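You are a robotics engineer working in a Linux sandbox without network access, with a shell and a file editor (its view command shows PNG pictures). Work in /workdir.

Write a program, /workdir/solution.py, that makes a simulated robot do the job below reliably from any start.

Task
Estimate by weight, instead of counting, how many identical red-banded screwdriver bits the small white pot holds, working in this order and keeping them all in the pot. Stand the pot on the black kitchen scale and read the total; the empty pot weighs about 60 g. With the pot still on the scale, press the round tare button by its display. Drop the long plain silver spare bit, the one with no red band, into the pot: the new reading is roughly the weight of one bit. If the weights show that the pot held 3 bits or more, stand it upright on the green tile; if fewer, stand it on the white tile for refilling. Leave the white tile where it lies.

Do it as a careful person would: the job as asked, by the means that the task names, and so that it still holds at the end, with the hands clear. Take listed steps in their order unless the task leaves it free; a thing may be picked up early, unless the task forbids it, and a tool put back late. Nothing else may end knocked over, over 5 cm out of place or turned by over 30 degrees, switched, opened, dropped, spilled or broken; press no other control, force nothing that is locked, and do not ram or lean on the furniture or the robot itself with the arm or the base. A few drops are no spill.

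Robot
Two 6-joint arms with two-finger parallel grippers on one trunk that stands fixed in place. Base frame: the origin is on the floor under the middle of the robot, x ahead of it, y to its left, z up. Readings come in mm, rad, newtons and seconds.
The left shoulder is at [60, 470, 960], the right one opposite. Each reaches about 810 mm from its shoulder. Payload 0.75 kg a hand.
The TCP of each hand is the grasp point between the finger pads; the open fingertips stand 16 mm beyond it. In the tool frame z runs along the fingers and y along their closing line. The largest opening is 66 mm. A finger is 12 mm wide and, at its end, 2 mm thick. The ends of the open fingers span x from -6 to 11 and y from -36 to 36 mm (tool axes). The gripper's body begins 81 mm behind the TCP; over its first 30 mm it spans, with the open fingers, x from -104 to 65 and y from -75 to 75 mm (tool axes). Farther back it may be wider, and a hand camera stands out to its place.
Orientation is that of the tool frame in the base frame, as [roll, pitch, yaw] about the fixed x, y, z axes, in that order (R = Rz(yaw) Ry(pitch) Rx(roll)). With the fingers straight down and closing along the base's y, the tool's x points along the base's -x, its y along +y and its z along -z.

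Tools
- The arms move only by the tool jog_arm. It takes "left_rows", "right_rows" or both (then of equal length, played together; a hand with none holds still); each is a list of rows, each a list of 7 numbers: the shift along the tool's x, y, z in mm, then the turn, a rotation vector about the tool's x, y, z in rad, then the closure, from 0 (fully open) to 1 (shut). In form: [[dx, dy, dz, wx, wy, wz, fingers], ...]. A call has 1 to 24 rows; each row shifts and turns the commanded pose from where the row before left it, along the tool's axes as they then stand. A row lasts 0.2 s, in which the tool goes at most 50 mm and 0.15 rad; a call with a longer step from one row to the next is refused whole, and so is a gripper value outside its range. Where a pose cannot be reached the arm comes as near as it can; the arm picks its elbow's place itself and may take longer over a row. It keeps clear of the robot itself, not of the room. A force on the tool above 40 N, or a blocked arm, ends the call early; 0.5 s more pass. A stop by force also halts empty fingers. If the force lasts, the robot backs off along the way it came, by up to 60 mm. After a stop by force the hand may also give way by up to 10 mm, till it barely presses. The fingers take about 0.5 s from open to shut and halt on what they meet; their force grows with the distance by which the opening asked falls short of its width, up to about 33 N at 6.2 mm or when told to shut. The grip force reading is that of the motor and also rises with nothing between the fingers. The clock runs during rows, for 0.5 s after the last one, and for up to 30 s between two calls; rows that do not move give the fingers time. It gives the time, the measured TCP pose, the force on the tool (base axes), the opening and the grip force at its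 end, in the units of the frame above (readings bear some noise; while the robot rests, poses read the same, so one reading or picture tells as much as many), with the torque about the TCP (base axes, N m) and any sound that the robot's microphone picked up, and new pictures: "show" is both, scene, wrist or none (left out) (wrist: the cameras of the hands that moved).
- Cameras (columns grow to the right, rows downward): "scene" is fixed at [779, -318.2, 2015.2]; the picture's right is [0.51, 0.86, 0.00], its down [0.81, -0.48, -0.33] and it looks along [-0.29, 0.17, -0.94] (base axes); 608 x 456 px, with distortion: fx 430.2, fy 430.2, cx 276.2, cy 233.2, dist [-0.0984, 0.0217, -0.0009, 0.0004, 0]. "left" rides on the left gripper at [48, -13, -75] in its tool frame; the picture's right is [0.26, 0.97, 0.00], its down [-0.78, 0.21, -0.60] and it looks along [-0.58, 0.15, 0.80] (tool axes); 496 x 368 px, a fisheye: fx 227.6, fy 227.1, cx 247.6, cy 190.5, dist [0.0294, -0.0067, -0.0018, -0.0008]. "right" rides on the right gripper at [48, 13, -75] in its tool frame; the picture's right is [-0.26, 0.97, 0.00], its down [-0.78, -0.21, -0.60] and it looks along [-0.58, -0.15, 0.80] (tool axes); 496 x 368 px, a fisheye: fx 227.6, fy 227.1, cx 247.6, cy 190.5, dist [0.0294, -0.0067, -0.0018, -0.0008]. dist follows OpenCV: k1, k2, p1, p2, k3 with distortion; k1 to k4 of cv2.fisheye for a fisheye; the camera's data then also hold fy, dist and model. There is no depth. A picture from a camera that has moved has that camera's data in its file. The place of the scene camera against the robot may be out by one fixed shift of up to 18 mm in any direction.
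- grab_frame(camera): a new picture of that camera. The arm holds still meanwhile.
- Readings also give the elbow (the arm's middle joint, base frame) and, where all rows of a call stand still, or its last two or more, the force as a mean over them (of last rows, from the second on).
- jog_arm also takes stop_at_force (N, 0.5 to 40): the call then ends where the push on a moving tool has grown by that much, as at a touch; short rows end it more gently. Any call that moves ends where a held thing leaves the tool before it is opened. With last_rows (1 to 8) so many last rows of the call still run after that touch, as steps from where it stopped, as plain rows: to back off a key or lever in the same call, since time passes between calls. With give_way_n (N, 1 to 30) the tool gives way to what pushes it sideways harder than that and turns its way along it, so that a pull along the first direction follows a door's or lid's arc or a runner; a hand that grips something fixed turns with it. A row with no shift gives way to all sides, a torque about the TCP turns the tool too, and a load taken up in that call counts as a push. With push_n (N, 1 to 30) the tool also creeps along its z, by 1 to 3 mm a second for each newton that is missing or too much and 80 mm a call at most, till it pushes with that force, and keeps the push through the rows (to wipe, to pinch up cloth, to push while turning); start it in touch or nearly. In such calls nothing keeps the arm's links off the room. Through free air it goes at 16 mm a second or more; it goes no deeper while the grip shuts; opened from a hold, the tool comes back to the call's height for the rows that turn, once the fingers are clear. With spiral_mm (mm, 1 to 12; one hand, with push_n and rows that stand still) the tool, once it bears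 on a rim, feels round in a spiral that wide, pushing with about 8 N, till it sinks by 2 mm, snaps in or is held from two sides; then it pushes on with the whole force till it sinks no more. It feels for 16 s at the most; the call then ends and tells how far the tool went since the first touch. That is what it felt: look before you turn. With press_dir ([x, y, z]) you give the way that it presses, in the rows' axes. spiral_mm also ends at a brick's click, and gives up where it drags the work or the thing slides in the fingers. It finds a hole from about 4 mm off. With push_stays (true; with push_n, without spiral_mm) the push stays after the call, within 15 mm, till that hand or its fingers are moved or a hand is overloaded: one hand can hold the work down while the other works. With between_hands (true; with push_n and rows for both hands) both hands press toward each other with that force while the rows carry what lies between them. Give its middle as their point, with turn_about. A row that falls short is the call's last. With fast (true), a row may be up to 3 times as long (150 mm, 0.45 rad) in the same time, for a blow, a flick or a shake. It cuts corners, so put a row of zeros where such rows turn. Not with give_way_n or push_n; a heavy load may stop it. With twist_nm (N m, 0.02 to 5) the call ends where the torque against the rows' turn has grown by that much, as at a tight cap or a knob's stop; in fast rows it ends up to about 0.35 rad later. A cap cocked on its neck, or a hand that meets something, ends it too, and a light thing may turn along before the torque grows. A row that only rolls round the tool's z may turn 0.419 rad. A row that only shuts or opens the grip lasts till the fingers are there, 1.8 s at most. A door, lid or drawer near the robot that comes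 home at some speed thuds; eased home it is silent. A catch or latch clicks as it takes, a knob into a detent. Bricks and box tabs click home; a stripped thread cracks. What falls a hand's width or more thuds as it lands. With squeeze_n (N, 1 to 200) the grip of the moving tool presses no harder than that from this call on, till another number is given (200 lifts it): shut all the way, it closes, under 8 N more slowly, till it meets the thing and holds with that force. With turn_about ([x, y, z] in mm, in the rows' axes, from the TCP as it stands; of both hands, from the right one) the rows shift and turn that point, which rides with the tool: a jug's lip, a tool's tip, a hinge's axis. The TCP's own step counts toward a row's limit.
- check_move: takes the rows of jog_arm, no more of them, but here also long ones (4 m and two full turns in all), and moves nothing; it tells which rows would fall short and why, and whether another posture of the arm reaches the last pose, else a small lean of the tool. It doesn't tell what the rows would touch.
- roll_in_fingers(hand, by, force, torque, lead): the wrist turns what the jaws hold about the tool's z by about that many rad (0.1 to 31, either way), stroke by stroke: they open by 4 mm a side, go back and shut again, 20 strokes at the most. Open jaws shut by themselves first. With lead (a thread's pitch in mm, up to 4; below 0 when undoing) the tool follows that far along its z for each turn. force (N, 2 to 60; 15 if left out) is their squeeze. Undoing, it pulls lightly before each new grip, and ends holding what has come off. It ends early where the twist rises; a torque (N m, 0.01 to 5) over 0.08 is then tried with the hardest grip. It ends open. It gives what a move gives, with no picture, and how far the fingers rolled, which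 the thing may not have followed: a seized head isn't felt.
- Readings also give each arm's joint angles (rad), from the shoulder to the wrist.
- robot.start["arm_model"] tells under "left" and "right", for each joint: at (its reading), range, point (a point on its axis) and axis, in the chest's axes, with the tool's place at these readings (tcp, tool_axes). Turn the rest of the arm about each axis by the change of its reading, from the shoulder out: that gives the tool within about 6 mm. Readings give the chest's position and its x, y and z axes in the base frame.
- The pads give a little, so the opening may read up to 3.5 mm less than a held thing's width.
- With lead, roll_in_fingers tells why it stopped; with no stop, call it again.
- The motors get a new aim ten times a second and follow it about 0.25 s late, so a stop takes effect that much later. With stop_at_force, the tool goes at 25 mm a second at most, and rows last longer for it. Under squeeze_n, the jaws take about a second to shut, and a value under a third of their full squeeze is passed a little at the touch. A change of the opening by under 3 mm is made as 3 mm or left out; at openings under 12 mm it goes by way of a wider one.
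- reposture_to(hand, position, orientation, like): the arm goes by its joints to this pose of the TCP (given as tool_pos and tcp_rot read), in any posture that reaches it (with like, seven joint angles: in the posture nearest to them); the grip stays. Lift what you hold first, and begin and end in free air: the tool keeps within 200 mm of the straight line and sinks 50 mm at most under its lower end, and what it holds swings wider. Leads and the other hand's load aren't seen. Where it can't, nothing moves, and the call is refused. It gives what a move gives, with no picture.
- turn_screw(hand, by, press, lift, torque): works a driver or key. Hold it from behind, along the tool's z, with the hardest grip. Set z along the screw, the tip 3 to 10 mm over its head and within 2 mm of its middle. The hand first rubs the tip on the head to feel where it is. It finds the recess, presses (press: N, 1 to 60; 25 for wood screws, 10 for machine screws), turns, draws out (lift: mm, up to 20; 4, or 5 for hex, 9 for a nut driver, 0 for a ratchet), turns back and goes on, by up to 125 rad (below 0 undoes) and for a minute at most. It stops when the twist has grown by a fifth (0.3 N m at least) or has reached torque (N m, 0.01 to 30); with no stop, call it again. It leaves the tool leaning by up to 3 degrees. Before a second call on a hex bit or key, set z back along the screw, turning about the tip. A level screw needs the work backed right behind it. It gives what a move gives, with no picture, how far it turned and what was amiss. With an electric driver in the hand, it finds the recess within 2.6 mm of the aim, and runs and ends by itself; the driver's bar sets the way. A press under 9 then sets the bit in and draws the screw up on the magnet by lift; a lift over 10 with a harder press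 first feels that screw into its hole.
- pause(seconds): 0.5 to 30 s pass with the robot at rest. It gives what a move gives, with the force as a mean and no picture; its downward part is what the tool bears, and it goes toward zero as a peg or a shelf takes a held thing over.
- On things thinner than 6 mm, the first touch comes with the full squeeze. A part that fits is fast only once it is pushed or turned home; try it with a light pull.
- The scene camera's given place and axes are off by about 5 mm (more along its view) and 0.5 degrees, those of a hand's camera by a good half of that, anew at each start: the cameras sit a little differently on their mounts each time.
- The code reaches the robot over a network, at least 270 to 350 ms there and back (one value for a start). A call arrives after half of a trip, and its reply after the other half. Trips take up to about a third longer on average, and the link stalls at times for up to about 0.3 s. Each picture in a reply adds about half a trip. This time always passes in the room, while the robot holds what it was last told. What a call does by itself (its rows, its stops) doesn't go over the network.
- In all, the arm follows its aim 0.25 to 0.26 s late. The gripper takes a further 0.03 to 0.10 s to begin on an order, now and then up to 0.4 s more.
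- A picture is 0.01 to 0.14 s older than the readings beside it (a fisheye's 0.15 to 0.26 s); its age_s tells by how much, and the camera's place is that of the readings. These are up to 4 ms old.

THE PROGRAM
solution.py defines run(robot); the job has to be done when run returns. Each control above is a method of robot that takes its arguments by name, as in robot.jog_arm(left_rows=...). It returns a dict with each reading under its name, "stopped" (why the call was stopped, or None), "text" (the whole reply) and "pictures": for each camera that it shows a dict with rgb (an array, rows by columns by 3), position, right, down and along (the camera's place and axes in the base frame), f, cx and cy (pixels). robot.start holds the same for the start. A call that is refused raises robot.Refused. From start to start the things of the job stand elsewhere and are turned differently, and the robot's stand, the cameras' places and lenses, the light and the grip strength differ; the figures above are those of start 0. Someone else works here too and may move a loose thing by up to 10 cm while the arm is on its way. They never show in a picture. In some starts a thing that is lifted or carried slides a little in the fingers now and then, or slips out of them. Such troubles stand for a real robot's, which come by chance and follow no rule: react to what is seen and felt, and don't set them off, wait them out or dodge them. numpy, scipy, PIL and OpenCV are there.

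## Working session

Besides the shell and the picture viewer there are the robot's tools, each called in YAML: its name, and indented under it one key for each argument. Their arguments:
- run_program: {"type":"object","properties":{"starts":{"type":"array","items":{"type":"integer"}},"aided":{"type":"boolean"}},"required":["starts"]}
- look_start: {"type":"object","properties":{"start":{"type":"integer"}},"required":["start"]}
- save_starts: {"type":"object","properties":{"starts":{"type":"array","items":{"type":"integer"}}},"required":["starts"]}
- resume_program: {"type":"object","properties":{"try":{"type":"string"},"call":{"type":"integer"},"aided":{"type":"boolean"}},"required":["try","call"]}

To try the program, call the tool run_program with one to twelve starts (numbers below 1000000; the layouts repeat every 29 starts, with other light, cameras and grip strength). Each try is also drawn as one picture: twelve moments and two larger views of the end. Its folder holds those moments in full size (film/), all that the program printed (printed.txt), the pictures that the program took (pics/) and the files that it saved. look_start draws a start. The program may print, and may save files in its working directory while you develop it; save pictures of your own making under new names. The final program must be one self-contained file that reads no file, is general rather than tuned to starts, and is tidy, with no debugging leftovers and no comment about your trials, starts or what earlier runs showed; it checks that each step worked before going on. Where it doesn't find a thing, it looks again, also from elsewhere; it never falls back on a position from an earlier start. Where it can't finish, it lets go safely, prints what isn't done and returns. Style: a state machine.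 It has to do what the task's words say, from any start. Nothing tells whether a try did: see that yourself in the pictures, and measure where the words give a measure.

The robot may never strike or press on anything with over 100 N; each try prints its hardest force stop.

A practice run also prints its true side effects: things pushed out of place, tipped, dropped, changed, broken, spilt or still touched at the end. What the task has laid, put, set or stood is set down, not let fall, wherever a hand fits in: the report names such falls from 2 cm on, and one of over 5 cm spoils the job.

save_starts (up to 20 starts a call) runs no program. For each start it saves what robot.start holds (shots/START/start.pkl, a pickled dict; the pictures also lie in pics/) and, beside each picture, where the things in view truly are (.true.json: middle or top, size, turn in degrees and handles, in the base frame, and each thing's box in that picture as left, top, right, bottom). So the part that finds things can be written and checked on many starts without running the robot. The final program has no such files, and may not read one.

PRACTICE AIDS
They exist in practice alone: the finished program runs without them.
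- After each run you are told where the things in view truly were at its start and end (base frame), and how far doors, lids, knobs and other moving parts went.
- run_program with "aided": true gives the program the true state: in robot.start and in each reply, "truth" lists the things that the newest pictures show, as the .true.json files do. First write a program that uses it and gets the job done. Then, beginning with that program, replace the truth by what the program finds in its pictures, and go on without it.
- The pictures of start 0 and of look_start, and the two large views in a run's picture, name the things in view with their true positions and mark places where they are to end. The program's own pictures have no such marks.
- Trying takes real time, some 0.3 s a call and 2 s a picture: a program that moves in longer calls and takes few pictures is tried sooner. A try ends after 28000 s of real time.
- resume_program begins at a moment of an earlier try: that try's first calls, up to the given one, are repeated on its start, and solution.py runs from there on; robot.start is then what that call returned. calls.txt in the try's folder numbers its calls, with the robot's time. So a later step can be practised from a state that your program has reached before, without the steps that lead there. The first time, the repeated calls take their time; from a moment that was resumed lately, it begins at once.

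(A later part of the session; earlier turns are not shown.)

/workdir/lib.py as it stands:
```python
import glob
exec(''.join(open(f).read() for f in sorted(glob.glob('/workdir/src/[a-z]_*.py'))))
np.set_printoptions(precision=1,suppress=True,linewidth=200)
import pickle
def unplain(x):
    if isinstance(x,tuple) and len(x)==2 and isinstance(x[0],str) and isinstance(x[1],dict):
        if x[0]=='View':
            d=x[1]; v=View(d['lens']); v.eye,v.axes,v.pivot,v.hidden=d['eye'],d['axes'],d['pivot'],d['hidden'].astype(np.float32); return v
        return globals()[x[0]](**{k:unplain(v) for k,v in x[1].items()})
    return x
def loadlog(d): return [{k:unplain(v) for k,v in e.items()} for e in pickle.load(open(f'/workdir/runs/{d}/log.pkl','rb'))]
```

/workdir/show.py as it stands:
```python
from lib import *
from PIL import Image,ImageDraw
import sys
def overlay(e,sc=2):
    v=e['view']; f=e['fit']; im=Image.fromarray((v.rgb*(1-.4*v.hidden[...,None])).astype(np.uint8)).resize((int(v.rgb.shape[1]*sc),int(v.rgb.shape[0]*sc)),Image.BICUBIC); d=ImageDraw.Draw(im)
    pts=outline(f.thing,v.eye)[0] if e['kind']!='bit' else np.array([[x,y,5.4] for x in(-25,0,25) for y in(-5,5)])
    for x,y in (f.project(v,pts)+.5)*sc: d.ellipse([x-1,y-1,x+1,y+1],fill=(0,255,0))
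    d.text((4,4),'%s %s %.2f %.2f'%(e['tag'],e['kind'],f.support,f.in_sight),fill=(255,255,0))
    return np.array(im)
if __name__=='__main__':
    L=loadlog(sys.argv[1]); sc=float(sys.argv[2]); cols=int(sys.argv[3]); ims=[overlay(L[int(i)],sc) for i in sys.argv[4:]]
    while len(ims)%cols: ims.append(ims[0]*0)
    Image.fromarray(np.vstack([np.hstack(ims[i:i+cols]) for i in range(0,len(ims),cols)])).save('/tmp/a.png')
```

```bash
cd /workdir && grep -B14 -A12 -m1 "STOP" runs/012_start3/detail.txt | cut -c1-170; echo; grep -B14 -m1 "moved" runs/012_start8/detail.txt | cut -c1-170;  grep "FIT.*green" runs/012_start8/detail.txt| cut -c1-170; echo; grep -B12 -A14 -m1 "STOP" runs/012_start10/detail.txt | cut -c1-170
```

```text
  FIT 19 grip_bit bit sup -0.03 0.93 step [-9.5 -2.8  0. ] cam [0. 0. 0.] true [-99.6 -32.    1. ] tilt 1
[113] Setback while trying to drop the spare bit into the pot: the bit is not where it was expected.
      #56 r move [ 602.3 -276.9  990. ] err [-0.3 -0.9 -0.7] el 0.84 tilt 20 F 10 w 65.7
      #57 r move [ 299.8 -539.9 1119.9] err [ 0.5  0.8 -0. ] el 1.71 tilt 0 F 15 w 65.7
  SEARCH 20 scene bit [ 736.2 -267.2  860. ] [ 733. -263.  859.]
      #59 r move [ 699.6 -292.6  939.1] err [-1.6 -0.4  0.2] el 0.86 tilt 37 F 29 w 65.7
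  FIT 21 grip_bit bit sup 0.65 1.00 step [-3.8  4.5  0. ] cam [0. 0. 0.] true [-0.5  0.2  1. ] tilt 1
      #61 r move [ 676.2 -264.2  931.6] err [ 2.5 -1.7 -0.4] el 1.08 tilt 41 F 26 w 65.7
  FIT 22 grip_bit bit sup 0.55 0.99 step [-1.5  0.8  0. ] cam [0. 0. 0.] true [-2.  1.  1.] tilt 1
      #63 r move [ 700.7 -263.1  901.2] err [1.  0.  0.1] el 0.96 tilt 41 F 26 w 65.7
  FIT 23 grip_bit bit sup 0.51 0.95 step [-1.2 -0.5  0. ] cam [0. 0. 0.] true [-3.2  0.5  1. ] tilt 1
      #66 r move [ 722.2 -263.3  884.6] err [ 0.2 -0.7  0.3] el 0.79 tilt 41 F 34 w 21.4
      #67 r lower_to_touch [ 722.2 -263.3  875.6] err [-0.  -0.1  2.9] el 0.81 tilt 41 F 15 w 21.7
      #68 r lower_to_touch [ 722.2 -263.3  871.6] err [0.5 0.4 6.9] el 0.81 tilt 41 F 9 w 21.8
[148] STOP right stopped in row 1 (right hand): the force on the tool passed its limit at 40 N (the readings are from after the stop); the commanded pose is now the measu
      #72 r move [583.7 -28.2 946. ] err [-0.3  0.1 -0.3] el 0.87 tilt 42 F 33 w 4.4
  FIT 24 drop_bit pot sup 0.71 0.80 step [0.7 1.2 1.9] cam [-0.1  1.2 -0. ] true [ 0.1  0.3 -2.2] tilt 0
      #74 r move [584.4 -27.  947.9] err [-0.4  0.2 -1.4] el 0.86 tilt 42 F 8 w 4.4
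      #75 r move [584.4 -27.  938.9] err [-1.2  0.8 -0.5] el 0.88 tilt 42 F 9 w 4.4
      #77 r move [584.4 -27.  947.9] err [ 1.6 -1.5  0. ] el 0.85 tilt 42 F 10 w 15.3
      #79 r move [558.2 -51.8 990. ] err [ 2.3 -2.4  1.2] el 1.06 tilt 42 F 26 w 29.4
      #80 r move [ 299.8 -539.9 1119.9] err [-0.1 -1.1  1.1] el 1.71 tilt 0 F 16 w 66.0
      #81 l move [599.1  84.5 939.1] err [ 1.1  2.7 -2.6] el 0.84 tilt 34 F 26 w 65.9
  FIT 25 read_scale scale sup 0.98 0.76 step [0.4 0.  0.9] cam [-0.3 -0.9 -0. ] true [ 2.6  4.2 -4.2] tilt 0
  OCR 0.96 5.07 11
      #83 l move [585.3  76.5 945.5] err [-0.5 -0.1 -3.1] el 0.88 tilt 37 F 16 w 65.9
  FIT 26 read_scale scale sup 0.92 0.53 step [ 0.5  1.5 -0.5] cam [-0.2 -1.1  0. ] true [ 2.8  5.7 -5.6] tilt 0

  FIT 27 grip_pot pot sup 0.90 1.00 step [ -2.5 -12.5 -11.1] cam [0.7 0.4 0.2] true [-7.4 -8.7 -9.6] tilt 0
      #85 l move [533.3 -37.2 939.1] err [-0.2  1.5 -2. ] el 1.08 tilt 55 F 21 w 41.6
  FIT 28 grip_pot pot sup 0.75 0.90 step [ 0.2 -0.9  0.6] cam [0.4 0.2 0. ] true [-7.2 -9.7 -8.9] tilt 0
      #87 l move [555.4 -70.8 912.3] err [1.4 0.5 0.8] el 0.74 tilt 55 F 32 w 41.6
  FIT 29 grip_pot pot sup 0.59 0.68 step [ 1.9  0.4 -0. ] cam [0.1 0.3 0. ] true [-5.3 -9.3 -8.9] tilt 0
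      #90 l move [556.7 -70.9 939.2] err [-0.9 -0.1 -9.7] el 0.69 tilt 54 F 11 w 7.0
  FIT 30 bring_pot pot sup 0.65 0.41 step [-2.7  0.9  1.2] cam [-0.1  3.4 -2.3] true [-5.5 -8.3 -5.8] tilt 4
      #92 l move [553.9 311.4 938.3] err [ 2.4  2.4 -1.2] el 1.97 tilt 53 F 18 w 3.8
  FIT 31 bring_pot pot sup 0.63 0.57 step [ 4.1 -0.1 -2.5] cam [ 5.9 11.5  4. ] true [ -8.2 -17.3   7.4] tilt 12
  FIT 32 carry_pot green tile sup 0.00 0.22 step [-0. -0.  0.] cam [-0.  0.  0.] true [ 1.5  2.1 -1.9] tilt 0
      #95 l move [551.8 -61.8 940.1] err [-1.2  1.4 -2.7] el 0.64 tilt 50 F 34 w 3.2
      #96 l move [552.7 -63.3 924.4] err [-1.1  2.  -1.1] el 0.58 tilt 48 F 11 w 3.2
      #97 l lower_to_touch [552.7 -63.3 916.4] err [-1.4  0.   6.6] el 0.57 tilt 48 F 24 w 3.2
      #98 l lower_to_touch [552.7 -63.3 912.4] err [-0.5 -0.9 10. ] el 0.57 tilt 49 F 25 w 3.2
[212] Setback while trying to stand the pot on its tile: the green tile has been moved.
  FIT 26 carry_pot green tile sup 1.00 0.78 step [  1.2 -10.2  -2.3] cam [-0.2  0.2 -0.1] true [ 1.5  2.1 -1.9] tilt 0
  FIT 32 carry_pot green tile sup 0.00 0.22 step [-0. -0.  0.] cam [-0.  0.  0.] true [ 1.5  2.1 -1.9] tilt 0
  FIT 34 carry_pot green tile sup 1.00 0.78 step [ 2.3 -9.8 -0.6] cam [ 0.1  0.3 -0.1] true [ 2.8  2.4 -0.2] tilt 0
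  FIT 40 carry_pot green tile sup 0.00 0.22 step [-0.  0.  0.] cam [-0.  0.  0.] true [ 2.8  2.4 -0.2] tilt 0
  FIT 42 carry_pot green tile sup 0.99 0.87 step [ 0.5 -9.6 -3.5] cam [-0.3  0.2 -0.1] true [ 0.9  2.7 -3.1] tilt 0
  FIT 48 carry_pot green tile sup 1.00 0.29 step [ -5.4 -13.2  -3. ] cam [ 1.5 -0.4  0.2] true [ -4.5 -10.5  -6.2] tilt 0
  FIT 50 refresh green tile sup 1.00 0.21 step [ 0.4  0.8 -1.5] cam [ 0.1 -0.  -0. ] true [-4.1 -9.6 -7.7] tilt 0

  OCR 0.95 3.99 11
[157] One bit weighs 11 g, so the pot held about 6 bits.
      #76 l move [533.5  37.4 990. ] err [ 0.4 -2.7 -0.4] el 1.23 tilt 52 F 24 w 65.9
      #77 l move [ 300.2  540.  1119.9] err [ 0.  -0.3 -0.9] el 1.73 tilt 0 F 13 w 65.9
      #78 r move [ 570.5 -124.9  978.8] err [-0.5 -1.  -1.5] el 1.42 tilt 49 F 18 w 65.9
  FIT 24 grip_pot pot sup 0.98 1.00 step [-1.6  1.5 -3. ] cam [-0.7  0.8 -0. ] true [-2.2  1.7 -5.4] tilt 0
      #80 r move [ 592.3 -102.1  948.3] err [-0.5 -0.6 -1. ] el 1.29 tilt 49 F 19 w 42.0
  FIT 25 grip_pot pot sup 0.85 0.90 step [0.3 0.9 1.2] cam [-0.4  0.7 -0.1] true [-1.8  2.6 -4.2] tilt 0
      #82 r move [619.3 -76.6 918.2] err [-0.2 -0.1  0.1] el 1.09 tilt 49 F 25 w 42.0
  FIT 26 grip_pot pot sup 0.79 0.76 step [0.3 0.2 0.4] cam [-0.6  0.7 -0. ] true [-1.6  2.8 -3.8] tilt 0
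      #85 r move [619.3 -76.  938.5] err [-0.6  0.3 -1.1] el 1.06 tilt 49 F 6 w 1.9
  FIT 27 bring_pot pot sup 0.48 0.70 step [-1.5 -3.1 -5.1] cam [ 0.1 -7.5  3.5] true [-4.7 -2.   9.7] tilt 1
[184] STOP right stopped in row 9 (right hand): the held thing left the tool; the commanded pose is now the measured one el 0.93 w 0.0 [-12.7, -12.8, -0.2]
[184] Setback while trying to stand the pot on its tile: the right arm was stopped: stopped in row 9 (right hand): the held thing left the tool; the commanded pose is now
      #90 r move [504.7   6.7 990. ] err [ 1.1 -0.4 -0.3] el 1.31 tilt 55 F 24 w 14.1
      #91 r move [ 300.2 -540.  1119.9] err [-0.9  1.5 -0.5] el 1.71 tilt 0 F 14 w 65.5
  SEARCH 28 scene pot [600.2   2.8 878.1] [600.  -1. 877.]
      #93 l move [595.5 184.2 966.8] err [ 0.3  2.  -9. ] el 0.90 tilt 21 F 14 w 65.9
  FIT 29 carry_pot green tile sup 1.00 0.86 step [-1.2 -5.1  0.3] cam [0.1 0.6 0. ] true [ 0.  -2.7  0.6] tilt 0
      #95 l move [528.2  34.4 981.2] err [ 0.4  0.5 -3.6] el 1.31 tilt 49 F 19 w 65.9
  FIT 30 grip_pot pot sup 0.90 1.00 step [-2.9 -8.6  2.5] cam [-2.3  1.   0.1] true [-2.7 -4.9  3.6] tilt 3
      #97 l move [545.3   1.6 956.3] err [-0.2 -0.7 -1. ] el 1.13 tilt 49 F 22 w 42.0
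  FIT 31 grip_pot pot sup 0.86 0.91 step [ 0.4  0.7 -0.5] cam [-1.9  0.7 -0. ] true [-2.3 -4.2  3. ] tilt 3
      #99 l move [568.  -26.5 924.4] err [-0.  -0.   0.7] el 0.89 tilt 49 F 27 w 42.0
  FIT 32 grip_pot pot sup 0.64 0.76 step [ 1.7  0.9 -1.6] cam [-1.1  0.   0. ] true [-0.6 -3.3  1.4] tilt 3
NOTE ['heard: click']
      #102 l move [568.  -27.3 940.9] err [-0.5  0.2 -9.9] el 0.87 tilt 49 F 10 w 5.5
```

```bash
cd /workdir && python show.py 012_start8 1 3 29 30 31 32 47 48 && cp /tmp/a.png /tmp/b.png && python show.py 012_start10 1 3 26 27 30 && sed -n '/FIT 26 carry/,$p' runs/012_start8/detail.txt | grep FIT | cut -c1-150 | sed -n 8,30p
```

```text
  FIT 34 carry_pot green tile sup 1.00 0.78 step [ 2.3 -9.8 -0.6] cam [ 0.1  0.3 -0.1] true [ 2.8  2.4 -0.2] tilt 0
  FIT 35 grip_pot pot sup 0.93 1.00 step [ -3.8 -13.1 -10.4] cam [0.8 0.4 0.2] true [-5.7 -6.9 -9.9] tilt 0
  FIT 36 grip_pot pot sup 0.74 0.90 step [-1.4 -2.7  0.9] cam [0.5 0.4 0.2] true [-7.  -9.6 -9. ] tilt 0
  FIT 37 grip_pot pot sup 0.62 0.70 step [0.8 0.4 0.1] cam [0.1 0.7 0. ] true [-6.2 -9.2 -8.9] tilt 0
  FIT 38 bring_pot pot sup 0.71 0.45 step [-4.1 -0.6  1. ] cam [ 0.6  1.6 -2. ] true [-4.1 -9.  -7.9] tilt 2
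  FIT 39 bring_pot pot sup 0.68 0.53 step [-0.7  0.1  1.6] cam [ 2.4  1.  -0.6] true [ -1.5 -21.8   0.1] tilt 2
  FIT 40 carry_pot green tile sup 0.00 0.22 step [-0.  0.  0.] cam [-0.  0.  0.] true [ 2.8  2.4 -0.2] tilt 0
  FIT 42 carry_pot green tile sup 0.99 0.87 step [ 0.5 -9.6 -3.5] cam [-0.3  0.2 -0.1] true [ 0.9  2.7 -3.1] tilt 0
  FIT 43 grip_pot pot sup 0.93 1.00 step [ -4.1 -13.1 -10.1] cam [0.8 0.6 0.2] true [-5.8 -6.4 -9.5] tilt 0
  FIT 44 grip_pot pot sup 0.70 0.91 step [-1.6 -2.9  1. ] cam [0.4 0.3 0.2] true [-7.4 -9.3 -8.6] tilt 0
  FIT 45 grip_pot pot sup 0.63 0.62 step [ 1.3 -0.1 -0.1] cam [-0.   0.5  0. ] true [-6.1 -9.4 -8.7] tilt 0
  FIT 46 bring_pot pot sup 0.65 0.57 step [-0.3  0.2 -1.5] cam [ 7.4  5.2 -0.2] true [-6.8 -6.  -2.8] tilt 9
  FIT 47 bring_pot pot sup 0.69 0.58 step [-0.1  0.6  0.6] cam [ 1.   1.  -0.3] true [ -2.7 -13.   -4.8] tilt 1
  FIT 48 carry_pot green tile sup 1.00 0.29 step [ -5.4 -13.2  -3. ] cam [ 1.5 -0.4  0.2] true [ -4.5 -10.5  -6.2] tilt 0
  FIT 49 carry_pot pot sup 0.70 1.00 step [-1.1  3.1 -1.6] cam [-0.1  0.4 -1.4] true [ -3.7 -12.5  -6.7] tilt 0
  FIT 50 refresh green tile sup 1.00 0.21 step [ 0.4  0.8 -1.5] cam [ 0.1 -0.  -0. ] true [-4.1 -9.6 -7.7] tilt 0
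```

View /tmp/b.png

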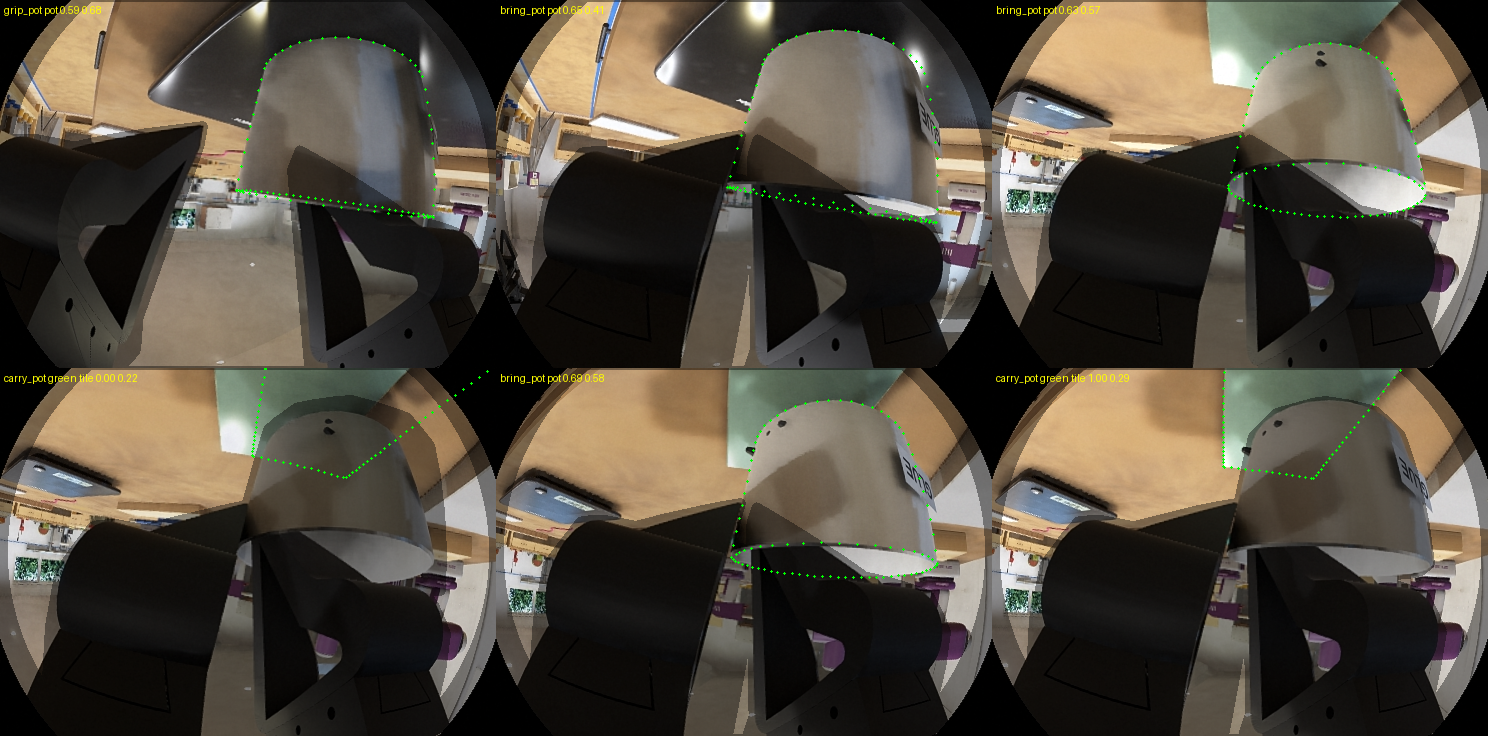

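View /tmp/a.png

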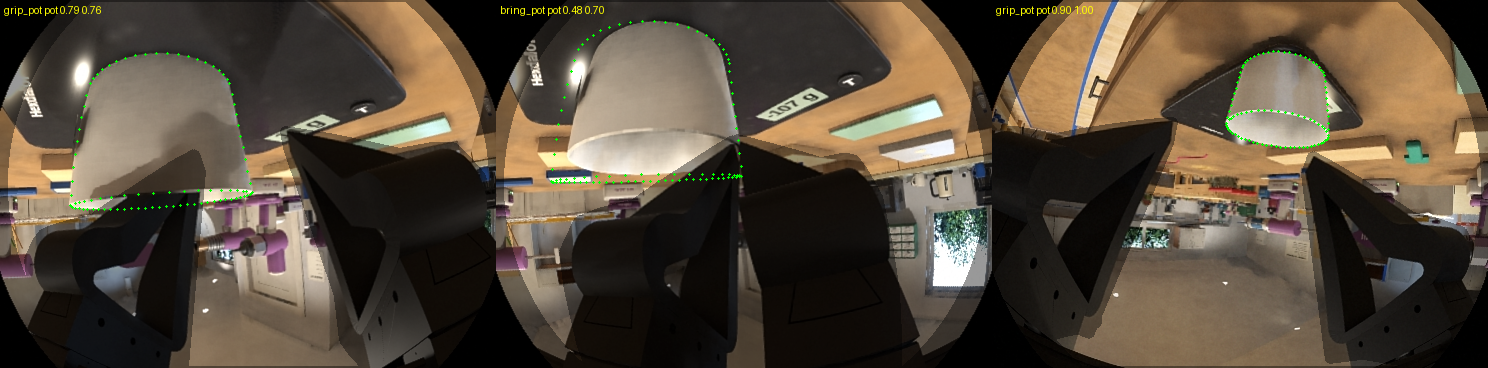

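```bash
cd /workdir && sed -n '83,88p' runs/012_start10/calls.txt | cut -c1-260; for d in runs/00[5-9]* runs/01[0-2]*; do [ -f $d/detail.txt ] && grep -B1 "FIT.*bring_pot" $d/detail.txt | grep -v '^--' | paste - - | sed -E 's/.*tilt ([0-9]+) F [0-9]+ w ([0-9.]+).*sup ([0-9.]+) ([0-9.]+) step (\[[^]]*\]).*tilt ([0-9]+)/t\1 w\2 s\3 \5 pot\6/' | tr -s ' ' | tr '\n' ';' | sed "s|^|$d: |"; echo; done | grep -v '^$'
```

```text
83 175.1 s grab_frame
84 177.3 s jog_arm
85 179.0 s jog_arm
86 179.4 s grab_frame
87 183.0 s jog_arm
88 184.0 s reposture_to
runs/008_start0: t37 w3.8 s0.90 [-1.6 0.4 0.8] pot1;t34 w3.8 s0.85 [ 0.2 0.1 -0.4] pot2;t38 w5.2 s0.75 [-1. 1.5 0.5] pot1;t37 w5.2 s0.73 [-0.3 -0.4 -0.1] pot2;
runs/008_start1: t36 w5.2 s0.89 [-3.5 1.5 0.7] pot1;t35 w5.2 s0.86 [-0.2 -0.1 -0.5] pot2;
runs/008_start2: t25 w3.6 s0.97 [-1.4 1.6 0.8] pot2;t24 w3.4 s0.97 [-0.1 0.2 -0.3] pot1;
runs/008_start4: t34 w4.4 s0.95 [-1.2 3. 1.6] pot0;t32 w4.4 s0.77 [ 0.1 0.1 -1. ] pot2;
runs/009_start0: t37 w3.8 s0.87 [-1.5 0. 0.8] pot1;t34 w3.5 s0.84 [ 0.2 0.1 -0.4] pot2;t39 w5.2 s0.78 [-3.4 1.7 1.2] pot1;t37 w5.2 s0.75 [-0.4 -0.3 -0.3] pot1;
runs/009_start1: t37 w5.0 s0.90 [-2.4 1.3 1.1] pot1;t34 w5.0 s0.89 [0.1 0.2 0.1] pot2;
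runs/009_start2: t28 w3.8 s0.96 [-1. 0.6 1.2] pot1;t27 w3.8 s0.94 [-0.4 0. -0.2] pot1;
runs/011_start0: t37 w3.5 s0.85 [-2.4 0.5 0.6] pot3;t35 w3.5 s0.82 [-0.7 0.1 -0.8] pot1;t38 w5.2 s0.76 [-1.4 1.2 0.6] pot0;t37 w5.2 s0.72 [-0.3 -0.1 -0.3] pot1;
runs/011_start1: t37 w5.2 s0.89 [-2.9 2.4 0.7] pot0;t36 w5.2 s0.84 [-0.5 -0. -0.3] pot1;t49 w6.6 s0.71 [-3.1 -0.5 0.2] pot1;t47 w6.6 s0.67 [ 0.4 -0.2 -0.1] pot2;
runs/011_start2: t25 w3.3 s0.97 [-1.7 0.6 1.5] pot2;t24 w3.3 s0.96 [-0.1 -0.1 0.3] pot1;t40 w4.3 s0.84 [-2.9 -0.4 0.2] pot4;t38 w4.3 s0.85 [-0.1 0.2 0.1] pot1;t37 w3.4 s0.79 [-2.7 -2.9 1. ] pot4;t35 w3.4 s0.64 [ 0.7 0. -0. ] pot2;
runs/012_start0: t37 w3.8 s0.82 [-1.3 -0.2 0.6] pot1;t33 w3.8 s0.83 [ 0.3 0.6 -0.1] pot3;t39 w5.2 s0.75 [0.4 1.1 0.3] pot1;t37 w5.2 s0.75 [-0.1 -0.2 0.1] pot2;
runs/012_start10: t40 w4.2 s0.86 [-1.5 1.1 1.7] pot1;t38 w4.2 s0.77 [-0.3 0.5 -1. ] pot2;t49 w1.9 s0.48 [-1.5 -3.1 -5.1] pot1;t49 w5.5 s0.78 [-3.1 -1.6 1. ] pot3;t46 w5.2 s0.74 [ 0.2 -0.5 -1.4] pot3;
runs/012_start24: t23 w3.3 s0.88 [1. 3.1 0.4] pot2;t21 w2.7 s0.87 [-0.2 0.3 -0.4] pot2;t37 w3.6 s0.85 [-2.8 1.4 0.3] pot4;t34 w3.6 s0.79 [-0.2 -0. -1.4] pot1;t34 w3.0 s0.77 [-1.6 -3.3 0.8] pot3;t32 w3.3 s0.72 [ 0. -0.1 -0.3] pot2;
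runs/012_start3: t43 w4.9 s0.76 [-2.8 1.4 1.2] pot4;t39 w4.9 s0.73 [-0.1 -0.1 -1. ] pot1;t53 w5.1 s0.65 [-0.4 -1.4 -1.6] pot9;t44 w5.1 s0.64 [-0.4 -0.3 1.4] pot1;
runs/012_start7: t49 w6.9 s0.72 [-5.3 0.2 0.3] pot4;t45 w6.9 s0.74 [-0.1 0.4 0.3] pot1;
runs/012_start8: t37 w3.5 s0.91 [-0.1 1.4 0.8] pot1;t36 w3.5 s0.79 [-0.8 0.2 -0.7] pot2;t54 w7.0 s0.65 [-2.7 0.9 1.2] pot4;t53 w3.8 s0.63 [ 4.1 -0.1 -2.5] pot12;t54 w8.4 s0.71 [-4.1 -0.6 1. ] pot2;t53 w8.4 s0.68 [-0.7 0.1 1.6] pot2;t55 w6.5 s0.65 [-0.3 0.2 -1.5] pot9;t46 w6.5 s0.69 [-0.1 0.6 0.6] pot1;
```

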